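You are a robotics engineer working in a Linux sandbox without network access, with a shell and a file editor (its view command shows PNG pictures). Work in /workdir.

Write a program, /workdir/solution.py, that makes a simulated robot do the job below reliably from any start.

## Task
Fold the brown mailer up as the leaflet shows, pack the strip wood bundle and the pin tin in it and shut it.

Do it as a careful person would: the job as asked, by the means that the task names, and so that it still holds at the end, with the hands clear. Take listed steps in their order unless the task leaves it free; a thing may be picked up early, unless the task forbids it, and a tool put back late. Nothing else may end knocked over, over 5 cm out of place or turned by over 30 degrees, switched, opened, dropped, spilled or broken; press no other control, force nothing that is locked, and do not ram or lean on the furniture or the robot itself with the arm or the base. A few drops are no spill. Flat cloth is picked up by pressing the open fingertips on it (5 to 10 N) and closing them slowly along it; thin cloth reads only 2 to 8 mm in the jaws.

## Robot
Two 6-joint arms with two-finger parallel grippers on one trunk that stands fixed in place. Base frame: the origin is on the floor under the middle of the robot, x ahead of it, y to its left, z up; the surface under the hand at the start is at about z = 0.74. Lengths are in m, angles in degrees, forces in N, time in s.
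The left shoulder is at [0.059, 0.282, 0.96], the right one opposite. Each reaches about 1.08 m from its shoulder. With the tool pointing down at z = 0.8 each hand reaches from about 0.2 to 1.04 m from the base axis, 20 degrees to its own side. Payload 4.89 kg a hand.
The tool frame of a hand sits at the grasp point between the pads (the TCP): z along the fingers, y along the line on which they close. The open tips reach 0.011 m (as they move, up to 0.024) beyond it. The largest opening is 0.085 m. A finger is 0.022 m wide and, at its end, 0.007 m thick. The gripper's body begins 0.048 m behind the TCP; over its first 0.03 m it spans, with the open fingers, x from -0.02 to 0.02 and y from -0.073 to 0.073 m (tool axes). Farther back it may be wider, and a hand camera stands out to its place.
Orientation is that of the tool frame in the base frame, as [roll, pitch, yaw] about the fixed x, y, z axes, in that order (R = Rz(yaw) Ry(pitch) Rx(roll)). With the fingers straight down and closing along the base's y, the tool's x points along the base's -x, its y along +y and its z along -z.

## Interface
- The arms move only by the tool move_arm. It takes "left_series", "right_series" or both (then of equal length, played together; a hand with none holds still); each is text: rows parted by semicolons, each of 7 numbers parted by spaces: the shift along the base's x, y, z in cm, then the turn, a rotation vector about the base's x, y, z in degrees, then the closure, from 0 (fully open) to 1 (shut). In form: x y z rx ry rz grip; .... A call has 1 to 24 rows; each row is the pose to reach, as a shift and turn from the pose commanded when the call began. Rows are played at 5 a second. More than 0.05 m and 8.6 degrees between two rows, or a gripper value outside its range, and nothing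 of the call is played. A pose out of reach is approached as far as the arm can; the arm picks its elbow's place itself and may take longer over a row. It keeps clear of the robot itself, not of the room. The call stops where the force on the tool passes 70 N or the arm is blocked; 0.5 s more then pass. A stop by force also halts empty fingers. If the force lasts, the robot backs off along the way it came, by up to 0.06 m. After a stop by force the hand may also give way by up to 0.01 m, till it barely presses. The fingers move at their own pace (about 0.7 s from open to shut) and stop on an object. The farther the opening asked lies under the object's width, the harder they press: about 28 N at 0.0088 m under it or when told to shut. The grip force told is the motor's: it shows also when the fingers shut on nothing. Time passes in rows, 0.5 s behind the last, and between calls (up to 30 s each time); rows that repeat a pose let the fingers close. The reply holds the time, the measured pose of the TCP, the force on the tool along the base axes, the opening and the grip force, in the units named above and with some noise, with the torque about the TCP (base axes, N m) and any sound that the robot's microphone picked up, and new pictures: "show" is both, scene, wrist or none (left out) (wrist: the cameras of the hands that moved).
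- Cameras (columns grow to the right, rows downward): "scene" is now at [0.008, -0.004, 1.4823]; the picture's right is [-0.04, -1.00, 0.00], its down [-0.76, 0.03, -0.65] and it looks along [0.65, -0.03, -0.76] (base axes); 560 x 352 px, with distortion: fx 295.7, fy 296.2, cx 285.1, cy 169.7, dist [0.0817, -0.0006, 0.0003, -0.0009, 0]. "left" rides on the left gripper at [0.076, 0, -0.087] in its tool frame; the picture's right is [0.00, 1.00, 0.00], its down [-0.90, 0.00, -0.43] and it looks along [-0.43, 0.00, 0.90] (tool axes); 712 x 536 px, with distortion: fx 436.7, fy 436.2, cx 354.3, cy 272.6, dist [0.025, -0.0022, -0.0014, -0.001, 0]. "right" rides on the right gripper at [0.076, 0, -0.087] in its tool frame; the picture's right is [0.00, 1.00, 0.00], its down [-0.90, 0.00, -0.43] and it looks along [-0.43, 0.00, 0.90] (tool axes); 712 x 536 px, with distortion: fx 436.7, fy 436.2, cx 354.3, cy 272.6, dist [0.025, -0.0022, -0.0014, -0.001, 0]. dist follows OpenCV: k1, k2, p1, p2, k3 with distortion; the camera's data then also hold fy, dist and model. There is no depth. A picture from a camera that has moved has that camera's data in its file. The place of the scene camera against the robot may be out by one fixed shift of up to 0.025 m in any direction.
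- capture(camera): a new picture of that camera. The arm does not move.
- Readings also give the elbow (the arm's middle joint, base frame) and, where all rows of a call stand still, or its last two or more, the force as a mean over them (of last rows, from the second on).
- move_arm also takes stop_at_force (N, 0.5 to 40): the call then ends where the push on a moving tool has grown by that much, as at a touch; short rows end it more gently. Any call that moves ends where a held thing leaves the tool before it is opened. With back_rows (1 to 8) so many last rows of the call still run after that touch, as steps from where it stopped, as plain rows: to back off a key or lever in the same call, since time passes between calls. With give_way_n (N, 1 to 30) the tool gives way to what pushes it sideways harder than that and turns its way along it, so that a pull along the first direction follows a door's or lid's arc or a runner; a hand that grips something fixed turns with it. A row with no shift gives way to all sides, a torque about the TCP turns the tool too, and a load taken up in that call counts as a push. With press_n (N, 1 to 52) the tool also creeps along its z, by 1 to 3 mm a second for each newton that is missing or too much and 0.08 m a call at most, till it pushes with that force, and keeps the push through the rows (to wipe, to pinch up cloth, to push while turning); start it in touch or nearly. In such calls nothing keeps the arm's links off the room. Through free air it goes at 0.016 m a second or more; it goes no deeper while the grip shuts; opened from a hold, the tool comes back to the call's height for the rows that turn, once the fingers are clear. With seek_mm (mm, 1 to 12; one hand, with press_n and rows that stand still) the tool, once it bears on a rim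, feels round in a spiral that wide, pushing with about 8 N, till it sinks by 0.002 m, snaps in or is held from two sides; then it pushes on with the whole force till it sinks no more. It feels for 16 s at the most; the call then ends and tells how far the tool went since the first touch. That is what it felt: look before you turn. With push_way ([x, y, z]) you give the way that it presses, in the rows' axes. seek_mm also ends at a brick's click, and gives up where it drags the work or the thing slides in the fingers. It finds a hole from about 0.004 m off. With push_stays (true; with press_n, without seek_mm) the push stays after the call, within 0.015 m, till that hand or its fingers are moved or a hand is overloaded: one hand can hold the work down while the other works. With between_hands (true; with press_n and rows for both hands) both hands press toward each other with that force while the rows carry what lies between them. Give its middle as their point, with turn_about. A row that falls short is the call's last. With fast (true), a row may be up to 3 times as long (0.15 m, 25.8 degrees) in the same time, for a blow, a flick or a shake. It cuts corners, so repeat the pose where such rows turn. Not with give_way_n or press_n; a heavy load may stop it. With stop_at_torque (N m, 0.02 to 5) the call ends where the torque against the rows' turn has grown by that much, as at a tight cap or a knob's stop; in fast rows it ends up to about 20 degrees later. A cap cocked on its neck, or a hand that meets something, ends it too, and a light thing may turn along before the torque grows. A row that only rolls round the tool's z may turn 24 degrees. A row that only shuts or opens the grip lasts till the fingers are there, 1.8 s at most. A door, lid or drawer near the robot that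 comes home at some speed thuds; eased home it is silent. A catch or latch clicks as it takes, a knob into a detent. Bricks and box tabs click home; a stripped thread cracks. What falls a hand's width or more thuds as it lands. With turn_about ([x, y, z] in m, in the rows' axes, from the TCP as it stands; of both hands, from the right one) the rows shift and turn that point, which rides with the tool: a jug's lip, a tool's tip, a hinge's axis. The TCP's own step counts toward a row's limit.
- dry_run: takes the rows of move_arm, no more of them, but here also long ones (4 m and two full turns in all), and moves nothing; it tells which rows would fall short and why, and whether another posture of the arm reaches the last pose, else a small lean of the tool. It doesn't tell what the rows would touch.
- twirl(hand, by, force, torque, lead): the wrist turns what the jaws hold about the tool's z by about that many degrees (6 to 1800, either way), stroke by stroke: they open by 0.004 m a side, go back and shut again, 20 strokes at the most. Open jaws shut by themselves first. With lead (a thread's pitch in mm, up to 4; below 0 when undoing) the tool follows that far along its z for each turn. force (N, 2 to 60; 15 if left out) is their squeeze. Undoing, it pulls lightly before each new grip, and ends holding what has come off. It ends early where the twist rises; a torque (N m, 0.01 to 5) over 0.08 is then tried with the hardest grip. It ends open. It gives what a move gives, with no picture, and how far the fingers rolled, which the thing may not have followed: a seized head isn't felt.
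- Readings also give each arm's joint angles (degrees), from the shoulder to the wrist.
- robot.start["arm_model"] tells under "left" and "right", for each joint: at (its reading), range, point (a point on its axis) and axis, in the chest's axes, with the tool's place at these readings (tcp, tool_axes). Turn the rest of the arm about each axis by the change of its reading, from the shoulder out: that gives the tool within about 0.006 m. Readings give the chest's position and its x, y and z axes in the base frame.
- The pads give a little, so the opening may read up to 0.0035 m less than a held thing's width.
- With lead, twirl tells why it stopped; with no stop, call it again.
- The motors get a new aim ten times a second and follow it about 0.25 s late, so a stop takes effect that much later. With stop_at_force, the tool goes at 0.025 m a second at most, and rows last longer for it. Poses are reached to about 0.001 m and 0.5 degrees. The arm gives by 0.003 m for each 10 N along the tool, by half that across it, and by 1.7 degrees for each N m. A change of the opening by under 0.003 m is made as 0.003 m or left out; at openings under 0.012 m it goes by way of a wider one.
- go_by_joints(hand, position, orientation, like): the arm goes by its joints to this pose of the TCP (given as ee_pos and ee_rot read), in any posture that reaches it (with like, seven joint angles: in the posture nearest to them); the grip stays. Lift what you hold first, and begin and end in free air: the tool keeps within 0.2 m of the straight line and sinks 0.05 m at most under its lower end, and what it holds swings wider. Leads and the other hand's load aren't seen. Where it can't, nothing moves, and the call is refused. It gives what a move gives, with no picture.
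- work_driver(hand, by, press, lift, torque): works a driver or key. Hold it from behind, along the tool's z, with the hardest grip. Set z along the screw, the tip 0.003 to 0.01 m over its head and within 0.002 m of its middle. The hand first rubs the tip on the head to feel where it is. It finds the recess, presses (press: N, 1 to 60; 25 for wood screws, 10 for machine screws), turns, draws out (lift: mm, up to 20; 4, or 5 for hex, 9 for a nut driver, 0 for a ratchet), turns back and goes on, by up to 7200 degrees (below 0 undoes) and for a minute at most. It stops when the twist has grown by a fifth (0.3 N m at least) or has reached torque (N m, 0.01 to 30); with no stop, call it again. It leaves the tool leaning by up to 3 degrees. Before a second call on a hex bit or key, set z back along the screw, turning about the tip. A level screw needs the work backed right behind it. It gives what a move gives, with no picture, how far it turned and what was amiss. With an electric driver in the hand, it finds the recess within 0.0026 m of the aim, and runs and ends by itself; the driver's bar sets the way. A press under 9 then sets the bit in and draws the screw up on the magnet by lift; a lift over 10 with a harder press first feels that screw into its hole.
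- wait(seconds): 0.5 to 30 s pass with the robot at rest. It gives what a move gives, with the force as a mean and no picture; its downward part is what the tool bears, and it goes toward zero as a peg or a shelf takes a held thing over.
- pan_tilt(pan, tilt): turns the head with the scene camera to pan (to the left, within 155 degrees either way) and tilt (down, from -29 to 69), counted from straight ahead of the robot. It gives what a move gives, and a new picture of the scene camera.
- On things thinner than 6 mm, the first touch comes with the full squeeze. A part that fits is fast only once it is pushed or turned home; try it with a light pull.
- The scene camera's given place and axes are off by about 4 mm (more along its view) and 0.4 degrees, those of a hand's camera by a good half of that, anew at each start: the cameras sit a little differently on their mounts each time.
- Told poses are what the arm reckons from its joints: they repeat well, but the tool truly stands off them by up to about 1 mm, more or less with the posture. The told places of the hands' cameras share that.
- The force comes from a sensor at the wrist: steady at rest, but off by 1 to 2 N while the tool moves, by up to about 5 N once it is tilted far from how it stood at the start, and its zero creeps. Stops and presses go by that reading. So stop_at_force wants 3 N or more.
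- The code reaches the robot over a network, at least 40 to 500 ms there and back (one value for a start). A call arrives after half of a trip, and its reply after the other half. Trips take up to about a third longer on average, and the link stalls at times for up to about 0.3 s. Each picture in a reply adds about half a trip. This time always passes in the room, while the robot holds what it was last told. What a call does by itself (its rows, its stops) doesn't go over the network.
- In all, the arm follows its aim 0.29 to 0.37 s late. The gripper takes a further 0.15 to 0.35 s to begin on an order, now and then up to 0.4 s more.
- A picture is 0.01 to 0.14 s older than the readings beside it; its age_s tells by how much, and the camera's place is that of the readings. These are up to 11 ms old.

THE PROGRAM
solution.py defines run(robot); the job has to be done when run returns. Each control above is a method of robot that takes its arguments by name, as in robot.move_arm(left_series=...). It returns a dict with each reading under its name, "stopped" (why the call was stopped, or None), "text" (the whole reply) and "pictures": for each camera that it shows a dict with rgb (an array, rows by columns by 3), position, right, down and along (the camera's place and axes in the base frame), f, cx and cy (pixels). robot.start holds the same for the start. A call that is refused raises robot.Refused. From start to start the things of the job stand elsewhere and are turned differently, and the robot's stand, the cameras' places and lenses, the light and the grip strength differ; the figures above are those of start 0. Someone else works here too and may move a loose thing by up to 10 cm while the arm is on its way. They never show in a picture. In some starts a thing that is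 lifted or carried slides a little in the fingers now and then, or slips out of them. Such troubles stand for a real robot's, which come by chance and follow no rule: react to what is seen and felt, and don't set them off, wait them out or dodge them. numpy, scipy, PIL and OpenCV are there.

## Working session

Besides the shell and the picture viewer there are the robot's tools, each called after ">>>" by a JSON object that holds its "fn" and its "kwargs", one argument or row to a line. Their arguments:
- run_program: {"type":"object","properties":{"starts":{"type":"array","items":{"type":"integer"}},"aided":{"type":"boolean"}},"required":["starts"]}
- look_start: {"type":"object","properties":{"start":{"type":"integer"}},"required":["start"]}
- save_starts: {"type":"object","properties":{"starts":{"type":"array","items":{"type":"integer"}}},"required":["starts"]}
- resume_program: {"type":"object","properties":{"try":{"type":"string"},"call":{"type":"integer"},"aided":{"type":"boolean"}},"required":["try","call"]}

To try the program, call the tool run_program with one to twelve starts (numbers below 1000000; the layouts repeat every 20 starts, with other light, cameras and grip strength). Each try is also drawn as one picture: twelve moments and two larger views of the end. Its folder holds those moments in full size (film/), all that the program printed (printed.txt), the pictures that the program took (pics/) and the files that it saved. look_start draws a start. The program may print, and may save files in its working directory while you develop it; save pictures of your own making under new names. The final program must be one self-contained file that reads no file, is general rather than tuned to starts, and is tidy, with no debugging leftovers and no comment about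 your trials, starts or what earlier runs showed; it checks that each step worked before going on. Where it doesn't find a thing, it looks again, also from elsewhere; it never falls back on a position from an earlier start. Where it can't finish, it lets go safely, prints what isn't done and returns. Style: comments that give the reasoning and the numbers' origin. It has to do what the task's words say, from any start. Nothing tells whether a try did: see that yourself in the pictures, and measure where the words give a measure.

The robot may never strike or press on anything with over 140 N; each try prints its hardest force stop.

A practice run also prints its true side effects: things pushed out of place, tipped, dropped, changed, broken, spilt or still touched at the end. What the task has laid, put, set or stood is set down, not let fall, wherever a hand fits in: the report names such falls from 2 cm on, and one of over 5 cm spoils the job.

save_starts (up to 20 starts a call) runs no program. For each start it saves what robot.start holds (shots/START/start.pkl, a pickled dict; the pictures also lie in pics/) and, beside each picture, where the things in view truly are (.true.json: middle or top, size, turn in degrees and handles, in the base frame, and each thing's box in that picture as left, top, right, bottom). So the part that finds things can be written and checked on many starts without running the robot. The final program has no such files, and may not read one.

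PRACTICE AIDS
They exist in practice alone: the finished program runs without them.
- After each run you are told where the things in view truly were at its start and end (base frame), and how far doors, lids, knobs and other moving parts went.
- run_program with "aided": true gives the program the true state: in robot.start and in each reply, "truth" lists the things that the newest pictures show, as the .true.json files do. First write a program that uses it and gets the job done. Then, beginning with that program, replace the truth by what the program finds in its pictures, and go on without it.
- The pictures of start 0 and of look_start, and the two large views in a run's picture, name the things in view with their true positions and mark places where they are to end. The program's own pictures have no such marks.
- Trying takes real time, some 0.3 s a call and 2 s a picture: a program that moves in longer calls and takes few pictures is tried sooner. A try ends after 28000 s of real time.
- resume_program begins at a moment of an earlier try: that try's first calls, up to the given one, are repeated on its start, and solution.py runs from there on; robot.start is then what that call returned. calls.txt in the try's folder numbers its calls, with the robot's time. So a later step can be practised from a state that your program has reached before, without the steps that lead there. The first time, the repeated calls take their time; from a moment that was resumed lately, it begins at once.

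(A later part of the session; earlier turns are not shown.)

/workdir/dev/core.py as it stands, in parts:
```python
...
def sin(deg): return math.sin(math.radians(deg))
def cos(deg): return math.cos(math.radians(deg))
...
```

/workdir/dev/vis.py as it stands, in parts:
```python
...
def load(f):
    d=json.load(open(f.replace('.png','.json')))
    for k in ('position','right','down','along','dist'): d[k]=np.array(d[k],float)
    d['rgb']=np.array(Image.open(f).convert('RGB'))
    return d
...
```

```bash
cd /workdir && cat dev/job.py dev/tr.py dev/r.py
```

```text
# ---------------------------------------------------------------- folding
def corners(opening, fingers=(-1, 1)):
    """Corners of the finger ends in tool axes, counted from the middle between them."""
    g = opening / 2
    return vec(*[(x, s * y, z) for x in (-11, 11) for s in fingers for y, z in ((g, 0), (g + 6.5, 0), (g + 12.5, -5))])


class Edge:
    """A free edge of the flat blank by which the panel `name` is raised, with the fingers' insides at a and b."""

    def __init__(self, name, a, b, camera):
        self.hinge, self.out, _ = crease(name, {})
        a, b = vec(*a, HALF), vec(*b, HALF)
        self.middle, self.along, self.gap = (a + b) / 2, unit(a - b), np.linalg.norm(a - b)
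        self.normal = self.outward(self.along)
        self.length = np.dot(self.middle - self.hinge, self.out) / np.dot(self.normal, self.out)
        self.camera = camera
        self.at = vec(-11 * camera, 0, reach(self.gap))

    def outward(self, along):
        normal = unit(np.cross(along, Z))
        return normal * np.sign(np.dot(normal, self.out))

    def turn(self, angle):
        return rot(np.cross(self.out, Z), angle)

    def axes(self, angle, lean):
        along = self.turn(angle) @ self.along
        normal = self.outward(along)
        up = unit(Z - along * along[2])
        x, z = self.camera * (normal * cos(lean) - up * sin(lean)), -(up * cos(lean) + normal * sin(lean))
        return np.column_stack([x, np.cross(z, x), z])

    def behind(self, box, angle, depth, lean):
        """Waypoint with the fingers' flat sides against the outer face of the panel, `depth` short of its edge."""
        S, R = self.turn(angle), self.axes(angle, lean)
        down = R[:, 2] if np.dot(R[:, 2], S[:, 2]) < 0 else -S @ self.normal
        return box.pose(self.hinge + S @ (self.middle - self.hinge - HALF * Z) + depth * down, R, self.gap, self.at)


class Job:
    def __init__(self, robot):
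        self.arms = Arms(robot)
        self.box = None
        self.angles = {}

    # -- getting about
    def headroom(self):
        """A height at which the finger ends pass over the mailer as it now stands."""
        tops = [(vec(*[(u, v, HALF) for u, v in PANELS[name][3]]) @ R.T + t)[:, 2].max() for name, (R, t) in placed(self.angles).items()]
        return self.box.o[2] + max(*tops, 62) + 35

    def rise(self, h):
        A = self.arms
        gain = self.headroom() - A.point(h)[2]
        return [A.shifted(h, gain * Z)] if gain > 0 else [A.here(h)]

    def travel(self, h, *path):
        """Over everything on the bench to a place above the first waypoint, then along the waypoints."""
        p, R, opening = path[0]
        above = vec(p[0], p[1], max(p[2], self.headroom() + 20)), R, opening
        return self.arms.go(h, self.rise(h) + [above, *path], free=True)

    def park(self, *hands):
        B = self.box
        paths = {h: self.rise(h) + [(vec(np.clip(B.o[0] - 40, 450, 560), B.o[1] - 310 * side_of(h), B.o[2] + 290), tool(-X), self.arms.opening[h])] for h in hands}
        self.arms.move(paths, free=True)

    def hold(self, h, u, v, R, force=25, z=None, opening=0):
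        A, B = self.arms, self.box
        foot = vec(u, v, z or 2 * HALF - (corners(0) @ R.T)[:, 2].min())
        self.travel(h, B.pose(foot + 40 * Z if z else foot + 90 * Z, R, opening), B.pose(foot + 7 * Z, R, opening))
        A.touch(h, -Z, 12, 4)
        A.press(h, -Z, force, push_stays=True)
        rep(A, B, h, "hold")

    def let_go(self, h):
        """The working hand leaves, then the one that holds."""
        self.park(h)
        self.park(other(h))

    def view(self, h, place, target):
        """Waypoint from which the hand's camera at `place` has `target` in the part of its picture that the fingers leave free."""
        sight = np.asarray(target, float) - place
        back = -unit(sight * [1, 1, 0])
        tilt = math.degrees(math.acos(-unit(sight)[2])) - 13
        return self.box.pose(place, tool(back, back, tilt), 85, at=(76, 0, -87))

    def get_under(self, h, edge, rise, steps, push):
        A, B = self.arms, self.box
        R0, gap, out, along = edge.axes(0, 0), edge.gap, edge.normal, edge.along
        half = gap / 2 + 6.5
        lead = math.degrees(2.2 / (2 * half)) * np.cross(out, along)[2]
        most = math.degrees(math.asin(0.9 * rise / (2 * half)))

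        def pose(q, roll, yaw, at):
            return B.pose(q, rot(Z, yaw * lead) @ rot(np.cross(along, Z), roll * most) @ R0, gap, at)

        def arc(z):
            return z * Z + (math.sqrt(edge.length ** 2 - z ** 2) + HALF * z / edge.length - edge.length) * out

        q, at = edge.middle * [1, 1, 0] + half * along, edge.at + R0.T @ (half * along)
        self.travel(h, *[pose(q + 7 * out + z * Z, 0, 1, at) for z in (60, 5)])
        floor = B.into(A.point(h, at))[2] + 0.5 if A.touch(h, -Z, 8) else 0.0
        q = q + floor * Z
        A.go(h, [pose(q + 7 * out, 0, 1, at)])
        way = -B.R @ out
        if not A.touch(h, way, 14, 3):
            return None
        A.press(h, way, push, 6)
        print("floor %.1f" % floor); rep(A, B, h, "edge", at)
        q = q + out * np.dot(B.into(A.aim[h][0] + A.aim[h][1] @ at) - q, out)
        path, height, k = [], 0.0, 1
        for _ in range(steps):
            path += [pose(q + arc(height + t * rise) - arc(height), k * t, k, at) for t in np.linspace(0.2, 1, 5)]
            q, height = q + arc(height + rise) - arc(height), height + rise
            path += [pose(q, k, k * t, at) for t in (0.5, 0)]
            at = at + R0.T @ (2 * half * (Z * math.tan(math.radians(most)) - k * along))
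            q, k = B.into(path[-1][0] + path[-1][1] @ at), -k
            path += [pose(q, -k * roll, k * yaw, at) for roll, yaw in ((1, 0.5), (1, 1), (0.67, 1), (0.33, 1), (0, 1))]
        A.go(h, path + [pose(q, 0, 0, at)] * 4, press_n=push, push_way=list(way))
        angle, depth = math.degrees(math.asin(height / edge.length)), edge.at[2] - at[2]
        offset = A.aim[h][0] - edge.behind(B, angle, depth, 0)[0] - 0.22 * push * way
        rep(A, B, h, "walked", edge.at); print("   angle %.1f depth %.1f offset" % (angle, depth), (offset @ B.R).round(1))
        return angle, depth, offset

    def against(self, name, angles, shift, radius, R):
        """Waypoint with the shut fingers' ends against a panel's outer face, `radius` from its crease."""
        point, out, inward = crease(name, {**self.angles, **angles})
        return self.box.pose(point + shift + radius * out - (HALF + (corners(0) @ R.T @ inward).max()) * inward, R)

    def spot(self, name, u, v):
        """Where a point of the flat blank now is, in the box frame."""
        R, t = placed(self.angles)[name]
        return t + R @ vec(u, v, HALF)

    def front_wall(self, h):
        A, B, s = self.arms, self.box, side_of(h)
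        self.hold(other(h), 8 * s, 22, rot(V, -25 * s) @ tool(-V, V, 10), 38)
        edge = Edge("front", (57 * s, -112.3), (27 * s, -112.3), 1)

        def at(angle, depth=7, offset=0):
            p, R, opening = edge.behind(B, angle, np.interp(angle, (10, 40, 70, 120), (depth, 7, 12, 7)), np.interp(angle, (60, 110), (0, 12)))
            return p + offset * np.interp(angle, (50, 100), (1, 0)) + B.R @ U * s * np.interp(angle, (40, 120), (0, 20)), R, opening

        start, *grip = self.angles.get("front", 0) - 15,
        if start > 20:
            self.travel(h, at(start))
        else:
            start, *grip = self.get_under(h, edge, 6, 2, 9)
        A.go(h, [at(a, *grip) for a in np.arange(start + 4, 40, 4)]); rep(A, B, h, "40")
        A.go(h, [at(a, *grip) for a in np.arange(43, 167, 7)] + [at(167)]); rep(A, B, h, "167")
        A.press(h, B.R @ crease("front", {"front": 160})[2], 28, 6)
        rep(A, self.box, h, "folded")
        A.go(h, [at(a) for a in range(155, 60, -12)])
        self.angles["front"] = 87

    def pull(self, h, by):
        A, B, R = self.arms, self.box, tool(-V, V, 8)
        self.travel(h, B.pose(vec(0, -28, 9), R))
        A.go(h, [B.pose(vec(0, -39 - by, 9), R), B.pose(vec(0, -32 - by, 9), R)], step=8)
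        self.box = Frame(B.out(-by * V), B.yaw)

    def hold_for_back(self, h):
        self.hold(h, 0, -18, tool(-V, -V, 15), 38)

    def lift_back(self, h):
        A, B, s = self.arms, self.box, side_of(h)
        edge = Edge("back", (100 * s, 199.6), (126.5 * s, 190.5), -1)
        start, depth, offset = self.get_under(h, edge, 11, 2, 8)

        def at(angle):
            p, R, opening = edge.behind(B, angle, depth + np.interp(angle, (12, 40, 80), (0, -4, 0)), 0)
            k = np.interp(angle, (32, 58), (0, 1))
            S = rot(B.R @ V, 14 * k * s)
            return p + (R - S @ R) @ edge.at + offset * np.interp(angle, (50, 100), (1, 0)) + B.R @ vec(7 * k * s, 0, -3 * k), S @ R, opening

        A.go(h, [at(a) for a in np.arange(start + 2, 21, 2)]); rep(A, B, h, "20", edge.at)
        A.go(h, [at(a) for a in np.arange(23, 45, 3)]); rep(A, B, h, "44", edge.at)
        A.go(h, [at(a) for a in np.arange(50, 107, 7)]); rep(A, B, h, "106", edge.at)
        A.go(h, [at(a) for a in range(96, 30, -12)]); rep(A, B, h, "40", edge.at)
        A.go(h, [A.shifted(h, B.R @ U * 45 * s)]); rep(A, B, h, "off", edge.at)
        self.angles.update(back=50, lid=5)

    def back_wall(self, h):
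        A, B, s = self.arms, self.box, side_of(h)

        def axes(lean):
            return rot(V, 22 * s) @ tool(s * U, V, lean)

        def at(angle):
            return self.against("back", {"back": angle}, 25 * s * U, 51, axes(np.interp(angle, (40, 110), (38, 46))))

        def free(v, z, lean):
            return B.pose(vec(25 * s, v, z), axes(lean))

        end = self.spot("flap", 0, 266.5)
        start = max(30, self.angles["back"] - 15)
        self.travel(h, free(min(end[1] + 72, 285), 60, 0))
        rep(A, B, h, "down")
        A.go(h, [free(150, 20, 25), at(start)], step=15); rep(A, B, h, "corner")
        A.go(h, [at(a) for a in np.arange(start + 6, 100, 7)]); rep(A, B, h, "100")
        A.go(h, [at(a) for a in np.arange(105, 168, 6)] + [at(168)]); rep(A, B, h, "168")
        A.press(h, B.R @ crease("back", {"back": 160})[2], 32, 8)
        rep(A, B, h, "folded"); rep(A, B, other(h), "holder")
        A.go(h, [at(a) for a in range(155, 60, -12)] + [free(160, 20, 25), free(250, 50, 0)], step=20)
        self.angles.update(back=87, lid=-40)

    def hold_inside(self, h, u=48):
        s = side_of(h)
        self.hold(h, u * s, -4, tool(s * U, s * U, 12))

    def ear(self, h, wall):
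        A, B, s = self.arms, self.box, side_of(h)
        name, k = "%s %s ear" % (h, wall), 1 if wall == "front" else -1
        shift = 17 * crease(wall, self.angles)[1]

        def axes(angle):
            return rot(Z, k * s * np.interp(angle, (0, 160), (-5, 15))) @ tool(-V, s * U, np.interp(angle, (0, 90), (42 if k > 0 else 52, 42)))

        def at(angle):
            return self.against(name, {name: angle}, shift, 33, axes(angle))

        rest = self.angles.get(name, 0)
        start = max(rest - 30, 5)
        point, out, _ = crease(name, self.angles)
        first = at(start) if rest > 35 else B.pose(point + shift + 47.5 * out - 12 * s * U - k * (20 + max(rest, 0)) * V, axes(0))
        self.travel(h, backed(first, 70), first); rep(A, B, h, "at ear")
        A.go(h, [at(a) for a in np.arange(start, 166, 11)] + [at(166)] * 2, step=12)
        rep(A, B, h, "folded")
        A.go(h, [at(a) for a in range(150, 50, -15)] + [backed(at(55), 70)]); rep(A, B, h, "left")
        self.angles[name] = 88

    def stand_wall(self, h, wall):
        A, B, s = self.arms, self.box, side_of(h)
        k = 1 if wall == "back" else -1
        R = rot(Z, -s * np.interp(k, (-1, 1), (-10, 36))) @ tool(-V, s * U, 52)

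        def at(angle, u=93):
            point, up, inward = crease(wall, {wall: angle})
            return B.pose(point + u * s * U + 28 * up - HALF * inward, R, 0, (11 * k, 0, reach(0) - 13))

        self.travel(h, backed(at(58, 118), 60), at(58, 118), at(58))
        A.go(h, [at(a) for a in (70, 80, 88, 95, 95)]); rep(A, B, h, wall)
        A.go(h, [at(a) for a in (92, 89, 86, 83, 80, 77, 72, 62)] + [at(58, 118), backed(at(58, 118), 60)]); rep(A, B, h, "left")

    def hold_ears(self, h):
        A, B, s = self.arms, self.box, side_of(h)

        def at(v, above=-1.5):
            return B.pose(vec(96 * s, 0, 59.9 - 0.64 * max(29 - v, 0) + above), tool(s * U), 2 * v - 13)

        self.travel(h, at(33, 40), at(33, 8))
        A.touch(h, -Z, 12, 3); rep(A, B, h, "on ears")
        A.go(h, [at(v) for v in np.arange(31.4, 23, -1.6)]); rep(A, B, h, "half")
        A.go(h, [at(v) for v in np.arange(21.8, 13, -1.6)]); rep(A, B, h, "shut")
        A.press(h, -Z, 8, 6, push_stays=True); rep(A, B, h, "held")
        self.angles.update(front=90, back=90)

    def lift_side(self, h):
        A, B, s = self.arms, self.box, side_of(h)
        edge = Edge(h + " outer", (222.5 * s, -20), (222.5 * s, 20), 1)
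        start, depth, offset = self.get_under(h, edge, 11, 2, 5)

        def at(angle):
            p, R, opening = edge.behind(B, angle, np.interp(angle, (start, 40, 80), (depth, 12, 20)), np.interp(angle, (start, 18, 55, 90), (0, 30, 30, 15)))
            return p + offset * np.interp(angle, (50, 100), (1, 0)), R, opening

        A.go(h, [at(a) for a in np.arange(start + 2, 21, 2)]); rep(A, B, h, "20", edge.at)
        A.go(h, [at(a) for a in np.arange(23, 45, 3)]); rep(A, B, h, "44", edge.at)
        A.go(h, [at(a) for a in np.arange(50, 93, 6)]); rep(A, B, h, "92", edge.at)
        A.go(h, [at(a) for a in range(80, 15, -10)]); rep(A, B, h, "20", edge.at)
        self.angles.update({h + " outer": 40, h + " top": 3, h + " inner": 3})

    def roll_side(self, h):
        A, B, s = self.arms, self.box, side_of(h)
        R, out = tool(-V), s * U

        def at(outer, roll):
            top = min(roll / 2 + max(roll - 60, 0) / 2, 90)
            point, along, inward = crease(h + " inner", {h + " outer": outer, h + " top": top, h + " inner": roll - top})
            if outer + roll < 90:
                pad = point + 59 * along - 16 * Z + 15 * out
            else:
                ends = vec((0, 0, 0), (-6.5 * s, 0, 0), (-12.5 * s, 0, 5))
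                pad = point + np.interp(roll, (90, 156), (42, 54)) * along - (HALF + (ends @ inward).max()) * inward
            opening = 64 if roll <= 90 else 96.9 + np.interp(roll, (90, 125, 180), (14, 2, 0)) - s * pad[0]
            return B.pose(pad * [1, 0, 1] + opening / 2 * out - 6 * V, R, opening)

        outer, roll = self.angles[h + " outer"], self.angles[h + " top"] + self.angles[h + " inner"]
        end = self.spot(h + " inner", 222.5 * s, 0)
        self.travel(h, B.pose(end + 58 * out - 20 * Z - 6 * V, R, 64)); rep(A, B, h, "start")
        A.go(h, [at(outer + (90 - outer) * k, roll + (40 - roll) * k) for k in np.linspace(0, 1, 12)], step=12); rep(A, B, h, "up")
        A.go(h, [at(90, roll) for roll in range(50, 91, 8)]); rep(A, B, h, "90")
        A.go(h, [at(90, roll) for roll in range(96, 133, 6)]); rep(A, B, h, "132")
        A.go(h, [at(90, roll) for roll in range(138, 157, 6)]); rep(A, B, h, "156")

        def pinch(opening, z=10):
            return B.pose(vec(s * (96.9 - max(opening, 10) / 2), -6, z), R, opening)

        A.go(h, [pinch(o) for o in (27, 23.5, 20, 16.5, 13, 13)]); rep(A, B, h, "13")
        A.go(h, [pinch(0)] * 2); rep(A, B, h, "pinch"); print(A.gap(h), A.last[h + "_finger_force"])
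        A.press(h, -Z, 48, 8); rep(A, B, h, "drag")
        A.go(h, [pinch(0, 5)] + [B.pose(vec(92 * s, -6, z), R, 24) for z in (5, 5, 80)] + [B.pose(vec(85 * s, -6, z), R) for z in (80, 71)], free=True)
        A.touch(h, -Z, 12); rep(A, B, h, "touch")
        A.press(h, -Z, 12, 6); rep(A, B, h, "seated")
        self.angles.update({h + " outer": 90, h + " top": 90, h + " inner": 90})

    def wing(self, h):
        A, B, s = self.arms, self.box, side_of(h)
        name = h + " wing"
        up = crease("lid", self.angles)[1]
        tilt = rot(U, -0.8 * math.degrees(math.atan2(up[1], up[2])))

        def at(angle):
            return self.against(name, {name: angle}, 40 * up, 32, tilt @ rot(Z, -s * np.interp(angle, (0, 160), (-12, 12))) @ tool(-V, s * U, 45))

        start = self.angles.get(name, 0) - 25
        self.travel(h, backed(at(start), 70), at(start)); rep(A, B, h, "at wing")
        A.go(h, [at(a) for a in np.arange(start + 10, 90, 11)], step=12); rep(A, B, h, "90")
        A.go(h, [at(a) for a in np.arange(95, 180, 11)] + [at(180)] * 2, step=12)
        rep(A, B, h, "folded")
        A.go(h, [at(a) for a in range(165, 50, -15)] + [backed(at(55), 70)]); rep(A, B, h, "left")
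        self.angles[name] = 88

    def hold_front(self, h):
        s = side_of(h)
        self.hold(h, 45 * s, -54, tool(-V, -V, 22), 25, 62, 45)

    def hold_side(self, h):
        s = side_of(h)
        self.hold(h, 101.5 * s, 0, tool(s * U, s * U, 10), 35, 63, 60)

    def flap(self, h, most=115):
        A, B, s = self.arms, self.box, side_of(h)

        def at(lid, fold):
            return self.against("flap", {"lid": lid, "flap": fold}, 30 * s * U, np.interp(fold, (0, 60), (46, 40)), tool(-V, s * U, 35))

        lid = self.angles["lid"]
        self.travel(h, at(lid - 12, 0)); rep(A, B, h, "behind")
        A.go(h, [at(a, 0) for a in np.arange(lid - 5, 21, 5)] + [at(21, 0)]); rep(A, B, h, "stop")
        A.go(h, [at(21, f) for f in np.arange(8, 61, 8)]); rep(A, B, h, "56")
        A.go(h, [at(21, f) for f in np.linspace(64, most, 8)] + [at(21, most)]); rep(A, B, h, "folded")
        A.go(h, [at(21, f) for f in np.linspace(most, 30, 8)] + [at(10, 20)]); rep(A, B, h, "left")
        self.angles.update(lid=5, flap=58)

    def wings_in(self, h):
        A, B, s = self.arms, self.box, side_of(h)
        gap = 58

        def drive(lid, lean=45, back=0, up=0):
            ridge = crease("flap", {**self.angles, "lid": lid})[0]
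            R = rot(Z, -20 * s) @ tool(-V, s * U, lean)
            upper = vec(0, s * gap / 2, reach(gap)) * [1, np.sign(-R[0, 1]), 1]
            return B.pose(ridge + (41 + back) * s * U + (1 + up + back) * Z, R, gap, upper)

        def poke(lid, back=0):
            point, out, _ = crease("lid", {**self.angles, "lid": lid})
            inward = crease("lid", {**self.angles, "lid": lid})[2]
            return B.pose(point + 58 * out + 27 * inward - (90 + back) * s * U, rot(Z, 20 * s) @ tool(-V, -s * U, 45))

        lid = self.angles["lid"]
        A.move({h: self.rise(h) + [drive(lid, back=80), drive(lid, back=25)], other(h): self.rise(other(h)) + [backed(poke(lid, 25), 110), poke(lid, 25)]}, free=True)
        A.move({h: [drive(lid, up=6)], other(h): [poke(lid, 3)]}, step=5); rep(A, B, h, "near")
        for lids in ([lid] * 2, np.linspace(lid, 18, 6), np.linspace(21, 36, 6)):
            A.move({h: [drive(a) for a in lids], other(h): [poke(a) for a in lids]}); rep(A, B, h, "%.0f" % lids[-1])
        A.move({h: [drive(40)], other(h): [poke(36, 30), backed(poke(36, 30), 60)]}); rep(A, B, h, "40")
        A.go(h, [drive(a, np.interp(a, (40, 70), (45, 12))) for a in range(44, 81, 4)]); rep(A, B, h, "80")
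        A.go(h, [drive(a, 12, up=6) for a in range(70, 20, -8)] + [drive(22, 12, up=30)]); rep(A, B, h, "left")
        self.angles.update({"lid": 42, "left wing": 88, "right wing": 88})

    def tuck(self, h):
        A, B, s = self.arms, self.box, side_of(h)

        def on(name, radius, lid, fold):
            point, out, inward = crease(name, {**self.angles, "lid": lid, "flap": fold})
            return point + radius * out - HALF * inward

        def astride(rear, front, up=0):
            y = s * unit(front - rear)
            R = np.column_stack([s * U, y, np.cross(s * U, y)])
            return B.pose((rear + front) / 2 + 8 * s * U + up * Z, R, np.linalg.norm(front - rear))

        def at(lid, fold, up=0):
            return astride(on("lid", 70, lid, 0), on("flap", 30, lid, fold), up)

        def free(lid, up=0):
            rear = on("lid", 70, lid, 0)
            return astride(rear, vec(0, -66, max(rear[2] - 10, min(rear[2], 76))), up)

        lid, fold = self.angles["lid"], self.angles["flap"]
        self.travel(h, at(lid, fold, 10)); rep(A, B, h, "over")
        A.go(h, [at(a, fold) for a in np.linspace(lid, 50, 4)]); rep(A, B, h, "50")
        for folds in (np.linspace(fold, 84, 7), np.linspace(88, 116, 8)):
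            A.go(h, [at(50, f) for f in folds]); rep(A, B, h, "%.0f" % folds[-1])
        A.go(h, [at(a, 116) for a in np.arange(52, 67, 2)]); rep(A, B, h, "66")
        A.go(h, [at(66, 106), free(67)]); rep(A, B, h, "free")
        A.go(h, [free(a) for a in range(70, 89, 3)]); rep(A, B, h, "88")
        A.press(h, -Z, 12, 8); rep(A, B, h, "home")
        A.go(h, [free(a, 3) for a in range(90, 60, -4)]); rep(A, B, h, "left")


def backed(waypoint, by):
    """The waypoint, drawn back along the fingers."""
    p, R, opening = waypoint
    return p - by * R[:, 2], R, opening


def sync(J, r=None):
    KNOWN.update(truth(r or J.arms.last))
    J.box = true_frame()
    for n, t in KNOWN.items():
        if "now" in t: J.angles[n.replace(" wall", "").replace("lid wing", "wing").replace("tuck ", "")] = t["now"]


def true_look(J, h, tag=""):
    s = side_of(h)
    J.travel(h, J.view(h, vec(110 * s, -110, 340), vec(0, 25, 40)))
    sync(J, snap(J.arms, h, tag))
    J.park(h)


def begin(robot):
    J = Job(robot)
    KNOWN.update(truth(robot.start))
    sync(J, snap(J.arms, "scene"))
    J.park(*HANDS)
    return J


def again(robot, **angles):
    J = Job(robot)
    J.angles.update(angles)
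    KNOWN.update(truth(robot.start))
    sync(J, snap(J.arms, "scene"))
    for h in HANDS:
        if J.arms.opening[h] < 3: J.arms.opening[h] = 0
    KNOWN.update(truth(robot.wait(seconds=0.5)))
    sync(J)
    return J
def run(robot):
    global WATCH
    J = again(robot, front=90, back=90, lid=42, flap=57)
    J.angles.update({h + " " + n: 90 for h in HANDS for n in ("outer", "top", "inner", "front ear", "back ear")})
    WATCH = ("wing", "lid", "flap")
    true_look(J, "left")
    J.hold_side("left")
    J.tuck("right")
    J.let_go("right")
    true_look(J, "left")
```

```bash
cd /workdir && cat dev/chk.py dev/fake.py dev/vis.py dev/mont.py tmp/c4.py; ls shots/0 shots/0/pics; ls runs | tail -20; cat shots/0/pics/*scene.true.json | head -c 3500
```

```text
# offline clearance + kinematics
import pickle, json, sys
exec(open('/workdir/dev/core.py').read()); exec(open('/workdir/dev/model.py').read())
def grip_boxes(o):
    zt=reach(o); g=o/2; Bx=[]
    def box(n,x,y,z): Bx.append((n,np.eye(3),vec(np.mean(x),np.mean(y),np.mean(z)),vec(np.ptp(x),np.ptp(y),np.ptp(z))/2))
    for s in (-1,1):
        box('tip',(-11,11),(s*g,s*(g+6.5)),(zt-5,zt)); box('fing',(-11,11),(s*g,s*(g+12.5)),(zt-39,zt-5))
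        a=vec(0,s*(g+12.5),zt-39); b=vec(0,s*(62+11*o/85),-65); d=unit(b-a); n=np.cross(X,d); n*=-np.sign(n[1]*s)
        Bx.append(('link',np.column_stack([X,n,d]),(a+b)/2+7*n,vec(16,7,np.linalg.norm(b-a)/2)))
    box('knuckle',(-16,16),(-62-8*o/85,62+8*o/85),(-85,-65)); box('palm',(-20,20),(-37,37),(-100,-48)); box('base',(-35,35),(-35,35),(-260,-100))
    box('box',(-56,-34),(-22,22),(-122,-82)); box('cam',(63,98),(-18,18),(-116,-83)); box('brk',(30,70),(-15,15),(-125,-105))
    return Bx
def sdf(P,pose):
    p,R,o=pose; Q=(P-p)@R; out={}
    for n,S,c,h in grip_boxes(o):
        d=np.abs((Q-c)@S)-h; v=np.linalg.norm(np.maximum(d,0),axis=1)+np.minimum(d.max(1),0)
        out[n]=np.minimum(out.get(n,1e9),v)
    return out
def grip_pts(pose):
    p,R,o=pose; P=[]
    for n,S,c,h in grip_boxes(o):
        g=np.stack(np.meshgrid(*[np.linspace(-x,x,max(2,int(x/3))) for x in h]),-1).reshape(-1,3); P.append(g@S.T+c)
    return np.concatenate(P)@R.T+p
FLAT={}
for n,(_,_,_,ol) in PANELS.items():
    ol=np.array(ol,np.float32); lo,hi=ol.min(0),ol.max(0)
    g=[(a,b) for a in np.arange(lo[0],hi[0],3) for b in np.arange(lo[1],hi[1],3) if cv2.pointPolygonTest(ol,(float(a),float(b)),False)>=0]
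    for a,b in zip(ol,np.roll(ol,-1,0)): g+=list(np.linspace(a,b,int(np.linalg.norm(b-a)/1.5)+2))
    FLAT[n]=np.c_[np.array(g),np.full(len(g),HALF)]
def clear(pose,angles,oth=None,lim=8):
    res=[]
    for n,(R,t) in placed(angles).items():
        d={k:v.min()-HALF for k,v in sdf(FLAT[n]@R.T+t,pose).items()}
        ks=[k for k in d if d[k]<lim]
        if ks: res.append(n+':'+','.join('%s%.0f'%(k,d[k]) for k in ks))
    G=grip_pts(pose)
    if G[:,2].min()<lim: res.append('floor%.0f'%G[:,2].min())
    if oth is not None:
        d={k:v.min() for k,v in sdf(G,oth).items()}; k=min(d,key=d.get); res.append('other %s%.0f'%(k,d[k]))
    return ' | '.join(res)
AM=pickle.load(open('/workdir/shots/0/start.pkl','rb'))['arm_model']
def fk(h,q):
    m=AM[h]; R=np.eye(3); t=np.zeros(3); pts=[]; axs=[]
    for i in range(7):
        p=1000*vec(*m['point'][i])+[0,0,960]; a=vec(*m['axis'][i]); pts.append(R@p+t); axs.append(R@a)
        if i==2: continue
        S=rot(a,q[i]-m['at'][i]); t=t+R@(p-S@p); R=R@S
    return R@(1000*vec(*m['tcp'])+[0,0,960])+t, R@np.array(m['tool_axes']).T, np.array(pts), np.array(axs)
def ik(h,p,R,q=None):
    q=vec(*AM[h]['at']) if q is None else q.copy()
    for it in range(200):
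        c,S,pts,axs=fk(h,q); e=np.r_[(p-c)/300,Rot.from_matrix(R@S.T).as_rotvec()]
        if np.abs(e).max()<1e-4: break
        if np.linalg.norm(e)>.2: e*=.2/np.linalg.norm(e)
        J=np.r_[np.cross(axs,c-pts).T/300,axs.T]
        q+=np.degrees(J.T@np.linalg.solve(J@J.T+1e-4*np.eye(6),e))
    return q,np.abs(e).max()<1e-3
def layouts():
    for i in range(20):
        m=[t for t in json.load(open(f'/workdir/shots/{i}/pics/000_scene.true.json'))['things'] if t['name']=='brown mailer'][0]
        yield i,Frame([1000*m['centre'][0],1000*m['centre'][1],740],m['yaw'])
def caps(h,q):
    c,S,P,A=fk(h,q); a1=A[1]
    e2=P[3]+a1*np.dot(P[4]-P[3],a1); 
    return [(P[3],P[4],45),(P[4],P[5],50),(P[5],P[6],50),(P[5],P[5]+unit(P[5]-P[6])*40,45),(P[6]-S[:,2]*30,c-S[:,2]*110,42)]
def capd(Ca,Cb):
    t=np.linspace(0,1,15)[:,None]
    return min(np.linalg.norm((a+(b-a)*t)[:,None]-(c+(d-c)*t)[None],axis=2).min()-r-s for a,b,r in Ca for c,d,s in Cb)
def kin(tag,poses):
    """poses: hand -> pose in the box frame"""
    Q={h:[] for h in poses}; D=[]; low=[]; bad=[]
    for i,B in layouts():
        C={}
        for h,(p,R,o) in poses.items():
            q,ok=ik(h,B.out(p),B.R@R); Q[h].append(q); C[h]=caps(h,q)
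            rg=np.array(AM[h]['range'])
            if not ok or ((q<rg[:,0]+5)|(q>rg[:,1]-5))[[0,1,3,4,5,6]].any() or abs(sin(q[5]))<.2: bad.append((i,h[0],q.round().astype(int).tolist()))
            low.append((min(min(a[2],b[2])-r for a,b,r in C[h][:4])-740,i))
        if len(C)==2: D.append((capd(C['left'],C['right']),i))
    print(tag,' '.join('%s j4 %.0f..%.0f j5 %.0f..%.0f j6 %.0f..%.0f j7 %.0f..%.0f'%(h[0],*np.c_[np.min(q,0),np.max(q,0)][3:].ravel()) for h,q in Q.items()),'low %.0f@%d'%min(low),'arms %.0f@%d'%min(D) if D else '',bad[:3],len(bad))
O=Frame([0,0,0],0)
# offline replay of Job code on all layouts: reach, joint limits, arm clearance
exec(open('/workdir/dev/chk.py').read())
def rep(*a, **k): pass
def DEBUG_call(*a): pass
import builtins
_src=open('/workdir/dev/job.py').read().replace('print(','(lambda *a: 0)(')
exec(_src)
class FakeArms(Arms):
    def __init__(self):
        self.aim={h:(fk(h,vec(*AM[h]['at']))[0],fk(h,vec(*AM[h]['at']))[1]) for h in HANDS}
        self.opening={h:85. for h in HANDS}; self.carrying=False; self.log=[]; self.tag=''
        self.last={h+'_finger_force':0 for h in HANDS}
    def pose(self,h): return self.aim[h]
    def force(self,h): return np.zeros(3)
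    def gap(self,h): return self.opening[h]
    def play(self,plans,free,options):
        for i in range(len(next(iter(plans.values())))):
            for h,rows in plans.items():
                p,R,self.opening[h]=rows[i]; self.aim[h]=p,R
            self.log.append((self.tag,{h:(*self.aim[h],self.opening[h]) for h in HANDS},tuple(plans)))
    def touch(self,h,way,most,force=3):
        self.go(h,[self.shifted(h,unit(way)*most*.56)]); return True
def fakejob(B):
    J=Job.__new__(Job); J.arms=FakeArms(); J.box=B; J.angles={}; return J
def wrist_margin(h,q):
    return q[3]
def check(script,which=range(20),every=2):
    worst={}
    for i,B in layouts():
        if i not in which: continue
        J=fakejob(B); J.arms.tag='park'; J.park(*HANDS); script(J)
        q={h:vec(*AM[h]['at']) for h in HANDS}; C={h:caps(h,q[h]) for h in HANDS}
        for k,(tag,poses,moved) in enumerate(J.arms.log):
            if k%every and k+1<len(J.arms.log) and J.arms.log[k+1][2]==moved: continue
            W=worst.setdefault(tag,{})
            def note(key,val): W.setdefault(key,{}); W[key][i]=min(W[key].get(i,1e9),val)
            for h in moved:
                qq,ok=ik(h,*poses[h][:2],q[h])
                if not ok: note('elbow',-1); continue
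                q[h]=qq; C[h]=caps(h,qq); rg=np.array(AM[h]['range'])
                note('elbow',abs(qq[3])); note('limit',np.minimum(qq-rg[:,0],rg[:,1]-qq)[[0,1,4,5,6]].min())
                note('sing',math.degrees(math.asin(abs(sin(qq[5])))))
                note('low',min(min(a[2],b[2])-r for a,b,r in C[h][:4])-740)
            note('arms',capd(C['left'],C['right']))
    for tag,W in worst.items():
        print('%-12s'%tag,' '.join('%s %s'%(k,','.join('%.0f@%d'%(v,i) for i,v in sorted(d.items(),key=lambda x:x[1])[:3 if k=='elbow' else 1])) for k,d in W.items()))
def worker(J):
    return min(HANDS,key=lambda h:np.linalg.norm(J.box.out(vec(112*side_of(h),196,0))[:2]-vec(60,-420*side_of(h))))
import json, numpy as np, cv2
from PIL import Image
def load(f):
    d=json.load(open(f.replace('.png','.json')))
    for k in ('position','right','down','along','dist'): d[k]=np.array(d[k],float)
    d['rgb']=np.array(Image.open(f).convert('RGB'))
    return d
def project(pic,P):
    P=np.asarray(P,float)-pic['position']
    z=P@pic['along']; x=P@pic['right']/z; y=P@pic['down']/z
    k1,k2,p1,p2,k3=pic['dist']; r2=x*x+y*y; k=1+r2*(k1+r2*(k2+r2*k3))
    u=x*k+2*p1*x*y+p2*(r2+2*x*x); v=y*k+p1*(r2+2*y*y)+2*p2*x*y
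    return np.stack([pic['f']*u+pic['cx'],pic['fy']*v+pic['cy']],-1)
def rect(pic,c,yaw,xr,yr,res,z):
    a=np.radians(yaw); ex=np.array([np.cos(a),np.sin(a),0]); ey=np.array([-np.sin(a),np.cos(a),0])
    xs=np.arange(xr[0],xr[1],res); ys=np.arange(yr[1],yr[0],-res)
    P=np.array([c[0],c[1],z])+xs[None,:,None]*ex+ys[:,None,None]*ey
    uv=project(pic,P).astype(np.float32)
    return cv2.remap(pic['rgb'],uv[...,0],uv[...,1],cv2.INTER_CUBIC)
import sys,glob,os
from PIL import Image, ImageDraw
import numpy as np
# usage: mont.py run pattern[,pattern] [scale] [cols]
run=sorted(glob.glob(f'/workdir/runs/{sys.argv[1]}*'))[-1]
fs=[]
for p in sys.argv[2].split(','):
    fs+=sorted(glob.glob(f'{run}/pics/{p}.png'))
fs=[f for f in fs if not os.path.basename(f).startswith('000')]
sc=float(sys.argv[3]) if len(sys.argv)>3 else 0.7
cols=int(sys.argv[4]) if len(sys.argv)>4 else 3
w,h=int(712*sc),int(536*sc)
W=Image.new('RGB',(w*min(cols,len(fs)),h*((len(fs)+cols-1)//cols)))
for i,f in enumerate(fs):
    im=Image.open(f).convert('RGB')
    if 'scene' not in f: im=im.rotate(180)
    im=Image.fromarray((255*(np.array(im)/255.)**0.7).astype(np.uint8)).resize((w,h),Image.LANCZOS)
    ImageDraw.Draw(im).text((3,3),os.path.basename(f),fill=(255,255,0))
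    W.paste(im,((i%cols)*w,(i//cols)*h))
W.save('/workdir/tmp/a.png'); print(W.size,[os.path.basename(f) for f in fs])
exec(open('/workdir/dev/fake.py').read())
def state(J):
    J.angles={h+" "+n:90 for h in HANDS for n in ("outer","top","inner","front ear","back ear")}
    J.angles.update({"front":90,"back":90,"left wing":76,"right wing":76,"lid":-35})
B=Frame([600,-100,740],-90)
def show(J,tag,guess,every=3):
    for k,(t,poses,moved) in enumerate(J.arms.log):
        if t!=tag or k%every: continue
        P={h:(B.into(p),B.R.T@R,o) for h,(p,R,o) in poses.items()}
        for h in moved:
            tip=P[h][0]+P[h][1][:,2]*reach(P[h][2])
            if tip[2]<235: 
                a=guess(tip,h)
                print(tag,h[0],tip.round(),int(P[h][2]),a,clear(P[h],{**J.angles,**a},P[other(h)],4))
J=fakejob(B); state(J); J.park(*HANDS)
J.arms.tag='hf'; J.hold_front('left')
hp=J.arms.here('left'); hp=(B.into(hp[0]),B.R.T@hp[1],hp[2])
for f in (0,40,70,100,130): print('holder',f,clear(hp,{**J.angles,'lid':21,'flap':f}))
def at(lid,fold): 
    J.box=O; w=J.against("flap", {"lid": lid, "flap": fold}, 30*U, np.interp(fold, (0, 60), (46, 40)), tool(-V, U, 35)); J.box=B; return w
for l,f in ((-47,0),(-20,0),(21,0),(21,40),(21,80),(21,115),(21,140)): print(l,f,clear(at(l,f),{**J.angles,'lid':max(l,-35),'flap':f},hp))
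J.arms.tag='flap'; J.flap('right'); J.let_go('right')
J.arms.tag='wings'; J.wings_in('right')
def g(tip,h):
    if h=='right': return {'lid':int(np.degrees(np.arctan2(51.5-tip[1]-7,tip[2]+20-62))),'left wing':90,'right wing':90}
    return {'lid':int(np.degrees(np.arctan2(51.5-tip[1],tip[2]-62))-25),'left wing':90,'right wing':90}

J.let_go('right'); J.arms.tag='hs'; J.hold_side('left')
hp=J.arms.here('left'); hp=(B.into(hp[0]),B.R.T@hp[1],hp[2])
for l in (25,40,60,90): print('holder',l,clear(hp,{**J.angles,'lid':l,'flap':60}))

J.angles.update(flap=58); J.arms.tag='tuck'; J.tuck('right')
def g(tip,h): return {'lid':60}
for k,(t,poses,moved) in enumerate(J.arms.log):
    if t=='tuck' and k%3==0:
        P={h:(B.into(p),B.R.T@R,o) for h,(p,R,o) in poses.items()}; p,R,o=P['right']
        rear=p+R@vec(0,np.sign(R[1,1])*o/2,reach(o)); lid=np.degrees(np.arctan2(51.5-rear[1],rear[2]-62.2))+1
        if rear[2]<140: print(int(lid),int(o),[(f,clear(P['right'],{**J.angles,'lid':lid,'flap':f},None,2)) for f in ((58,) if o>80 else (90,) if lid>66 or o>40 else (110,))],clear(P['right'],{},P['left'],-99))
def script(J):
    state(J); w=worker(J); A=J.arms
    A.tag='hf'; J.hold_front(other(w)); A.tag='flap'; J.flap(w); J.let_go(w); A.tag='wings'; J.wings_in(w); J.let_go(w); A.tag='hs'; J.hold_side(other(w)); A.tag='tuck'; J.tuck(w)
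check(script,[4,2,5],4)
shots/0:
pics
start.pkl

shots/0/pics:
000_left.json
000_left.png
000_left.true.json
000_right.json
000_right.png
000_right.true.json
000_scene.json
000_scene.png
000_scene.true.json
020_start4
021_start14
021_start4
022_start4
023_start4
024_start4
025_start4
026_start4
027_start4
028_start4
029_start4
030_start4
031_start4
032_start4
033_start4
034_start4
035_start4
036_start4
037_start4
038_start4
{"time_s": 0.0, "things": [{"name": "brown mailer", "centre": [0.615, 0.001, 0.741], "size": [0.191, 0.103, 0.003], "yaw": -133.0, "tilt": 0, "foot_top_z": [0.74, 0.743], "box": [240, 146, 305, 194]}, {"name": "strip wood bundle", "centre": [0.711, 0.258, 0.749], "size": [0.13, 0.036, 0.017], "yaw": 72.0, "tilt": 0, "foot_top_z": [0.74, 0.757], "box": [174, 139, 216, 157]}, {"name": "brown mailer inside", "top": [0.618, -0.002, 0.743], "size": [0.147, 0.076], "yaw": -133.0}, {"name": "pin tin", "centre": [0.652, -0.357, 0.749], "size": [0.05, 0.05, 0.018], "yaw": -101.0, "tilt": 0, "foot_top_z": [0.74, 0.758], "box": [373, 148, 390, 162]}, {"name": "brown mailer right lid wing", "centre": [0.66, -0.188, 0.741], "handles": [[0.652, -0.211, 0.741]], "moves": "turns", "axis": [-0.73, 0.69, 0.0], "pivot": [0.674, -0.171, 0.741], "now": 0.0, "shut_open": [90.0, 0.0], "box": [315, 146, 341, 163]}, {"name": "brown mailer right back ear", "centre": [0.594, -0.138, 0.741], "handles": [[0.58, -0.148, 0.741]], "moves": "turns", "axis": [-0.73, 0.69, 0.0], "pivot": [0.611, -0.123, 0.741], "now": 0.0, "shut_open": [90.0, 0.0], "box": [306, 163, 326, 180]}, {"name": "brown mailer right inner wall", "centre": [0.482, -0.14, 0.741], "handles": [[0.467, -0.156, 0.741]], "moves": "turns", "axis": [-0.73, 0.69, 0.0], "pivot": [0.502, -0.118, 0.741], "now": -0.0, "shut_open":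 [90.0, 0.0], "box": [303, 186, 339, 217]}, {"name": "brown mailer right wall top", "centre": [0.505, -0.116, 0.741], "moves": "turns", "axis": [-0.73, 0.69, 0.0], "pivot": [0.507, -0.113, 0.741], "now": -0.0, "shut_open": [90.0, 0.0], "box": [301, 184, 323, 206]}, {"name": "brown mailer left front ear", "centre": [0.635, 0.14, 0.741], "handles": [[0.649, 0.15, 0.741]], "moves": "turns", "axis": [0.73, -0.69, 0.0], "pivot": [0.618, 0.125, 0.741], "now": -0.0, "shut_open": [90.0, 0.0], "box": [221, 157, 239, 174]}, {"name": "brown mailer right outer wall", "centre": [0.528, -0.091, 0.741], "moves": "turns", "axis": [-0.73, 0.69, 0.0], "pivot": [0.549, -0.069, 0.741], "now": -0.0, "shut_open": [90.0, 0.0], "box": [284, 174, 323, 206]}, {"name": "brown mailer left inner wall", "centre": [0.747, 0.142, 0.741], "handles": [[0.763, 0.158, 0.741]], "moves": "turns", "axis": [0.73, -0.69, 0.0], "pivot": [0.727, 0.12, 0.741], "now": -0.0, "shut_open": [90.0, 0.0], "box": [216, 130, 247, 153]}, {"name": "brown mailer left wall top", "centre": [0.725, 0.118, 0.741], "moves": "turns", "axis": [0.73, -0.69, 0.0], "pivot": [0.722, 0.115, 0.741], "now": -0.0, "shut_open": [90.0, 0.0], "box": [226, 137, 248, 153]}, {"name": "brown mailer left outer wall", "centre": [0.701, 0.093, 0.741], "moves": "turns", "axis": [0.73, -0.69, 0.0], "pivot": [0.68, 0.071, 0.741], "now": -0.0, "shut_open": [90.0, 0.0], "box": [227, 137, 262, 163]}, {"name": "brown mailer lid", "centre": [0.733, -0.11, 0.741], "moves": "turns", "axis": [-0.69, -0.73, 0.0], "pivot": [0.696, -0.076, 0.741], "now": -0.0, "shut_open": [90.0, 0.0], "box": [276, 123, 332, 161]}, {"name": "brown mailer back wall", "centre": [0.674, -0.055, 0.741], "moves": "turns", "axis": [-0.69, -0.73, 0.0], "pivot": [0.652, -0.034, 0.741], "now":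 -0.0, "shut_open": [90.0, 0.0], "box": [263, 137, 317, 174]}, {"name": "brown mailer tuck flap", "centre": [0.789, -0.163, 0.741], "handles": [[0.803, -0.176, 0.741]], "moves": "turns", "axis": [-0.69, -0.73, 0.0], "pivot": [0.769, -0.144, 0.741], "now": -0.0, "shut_open": [90.0, 0.0], "box": [296, 118, 338, 144]}]
```

View /workdir/start0/pics/000_scene.png

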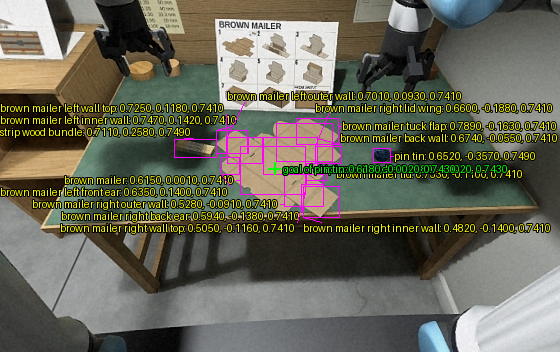

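```bash
cd /workdir && python3 -c "
from PIL import Image, ImageDraw
W=Image.new('RGB',(4*400,5*220))
for i in range(20):
    im=Image.open(f'shots/{i}/pics/000_scene.png').convert('RGB').crop((80,40,480,260))
    ImageDraw.Draw(im).text((3,3),str(i),fill=(255,255,0))
    W.paste(im,((i%4)*400,(i//4)*220))
W.save('tmp/a.png')
"; python3 - <<'E'
import json,numpy as np
for i in range(20):
    T={t['name']:t for t in json.load(open(f'/workdir/shots/{i}/pics/000_scene.true.json'))['things']}
    m=T['brown mailer']; a=np.radians(m['yaw']); R=np.array([[np.cos(a),-np.sin(a)],[np.sin(a),np.cos(a)]])
    s='%2d %s %4.0f'%(i,m['centre'][:2],m['yaw'])
    for n in ('strip wood bundle','pin tin'):
        if n in T:
            t=T[n]; q=(np.array(t['centre'][:2])-m['centre'][:2])@R*1000
            s+=' | %s %s uv %s yaw %.0f'%(t['size'],t['centre'][:2],q.round(),(t['yaw']-m['yaw']+90)%180-90)
    print(s, [n for n in T if not n.startswith(('brown','strip','pin'))])
E
```

```text
 0 [0.615, 0.001] -133 | [0.13, 0.036, 0.017] [0.711, 0.258] uv [-253. -105.] yaw 25 | [0.05, 0.05, 0.018] [0.652, -0.357] uv [237. 271.] yaw 32 []
 1 [0.487, -0.027] -107 | [0.13, 0.036, 0.017] [0.497, 0.285] uv [-301.  -82.] yaw -44 | [0.05, 0.05, 0.018] [0.54, -0.362] uv [305. 149.] yaw 39 []
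 2 [0.632, -0.118] -107 | [0.13, 0.036, 0.017] [0.672, 0.195] uv [-311.  -53.] yaw -78 | [0.05, 0.05, 0.018] [0.699, -0.416] uv [265. 151.] yaw -13 []
 3 [0.637, -0.011] -114 | [0.13, 0.036, 0.017] [0.659, 0.284] uv [-278. -100.] yaw 86 | [0.05, 0.05, 0.018] [0.7, -0.321] uv [258. 184.] yaw 14 []
 4 [0.635, -0.137]  -92 | [0.13, 0.036, 0.017] [0.724, 0.182] uv [-322.   78.] yaw -62 | [0.05, 0.05, 0.018] [0.698, -0.461] uv [322.  74.] yaw -3 []
 5 [0.632, -0.063] -102 | [0.13, 0.036, 0.017] [0.733, 0.231] uv [-309.   38.] yaw 26 | [0.05, 0.05, 0.018] [0.669, -0.379] uv [301. 102.] yaw 41 []
 6 [0.479, 0.011] -108 | [0.13, 0.036, 0.017] [0.529, 0.29] uv [-281.  -39.] yaw -33 | [0.05, 0.05, 0.018] [0.562, -0.349] uv [317. 190.] yaw 6 ['leaflet']
 7 [0.534, -0.075]  -94 | [0.13, 0.036, 0.017] [0.604, 0.282] uv [-361.   45.] yaw -53 | [0.05, 0.05, 0.018] [0.572, -0.339] uv [261.  56.] yaw 24 ['leaflet']
 8 [0.645, -0.105] -117 | [0.13, 0.036, 0.017] [0.702, 0.224] uv [-319.  -99.] yaw -53 | [0.05, 0.05, 0.018] [0.649, -0.343] uv [210. 112.] yaw 0 []
 9 [0.499, -0.092] -131 | [0.13, 0.036, 0.017] [0.564, 0.256] uv [-305. -179.] yaw 71 | [0.05, 0.05, 0.018] [0.518, -0.335] uv [171. 174.] yaw 50 ['leaflet']
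10 [0.698, 0.056] -131 | [0.13, 0.036, 0.017] [0.669, 0.276] uv [-147. -166.] yaw 68 | [0.05, 0.05, 0.018] [0.712, -0.343] uv [292. 272.] yaw 28 []
11 [0.55, -0.004] -115 | [0.13, 0.036, 0.017] [0.673, 0.251] uv [-283.    4.] yaw -70 | [0.05, 0.05, 0.018] [0.594, -0.369] uv [312. 194.] yaw -1 []
12 [0.428, -0.107] -125 | [0.13, 0.036, 0.017] [0.513, 0.22] uv [-317. -118.] yaw -36 | [0.05, 0.05, 0.018] [0.482, -0.365] uv [180. 192.] yaw 3 ['leaflet']
13 [0.592, -0.023] -120 | [0.13, 0.036, 0.017] [0.542, 0.222] uv [-187. -166.] yaw 72 | [0.05, 0.05, 0.018] [0.613, -0.415] uv [329. 214.] yaw 8 []
14 [0.428, -0.046]  -94 | [0.13, 0.036, 0.017] [0.559, 0.225] uv [-279.  112.] yaw 73 | [0.05, 0.05, 0.018] [0.482, -0.398] uv [347.  78.] yaw -22 []
15 [0.538, -0.083]  -93 | [0.13, 0.036, 0.017] [0.595, 0.262] uv [-348.   39.] yaw -35 | [0.05, 0.05, 0.018] [0.618, -0.346] uv [258.  94.] yaw 4 []
16 [0.538, -0.011] -100 | [0.13, 0.036, 0.017] [0.669, 0.269] uv [-298.   80.] yaw -50 | [0.05, 0.05, 0.018] [0.592, -0.316] uv [291. 106.] yaw 20 []
17 [0.595, -0.174] -100 | [0.13, 0.036, 0.017] [0.709, 0.169] uv [-358.   53.] yaw -67 | [0.05, 0.05, 0.018] [0.646, -0.425] uv [238.  94.] yaw 31 []
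18 [0.58, -0.063]  -55 | [0.13, 0.036, 0.017] [0.602, 0.25] uv [-244.  198.] yaw -43 | [0.05, 0.05, 0.018] [0.677, -0.352] uv [292. -86.] yaw -41 []
19 [0.527, -0.079]  -65 | [0.13, 0.036, 0.017] [0.632, 0.282] uv [-283.  248.] yaw -83 | [0.05, 0.05, 0.018] [0.624, -0.351] uv [288. -27.] yaw -20 []
```

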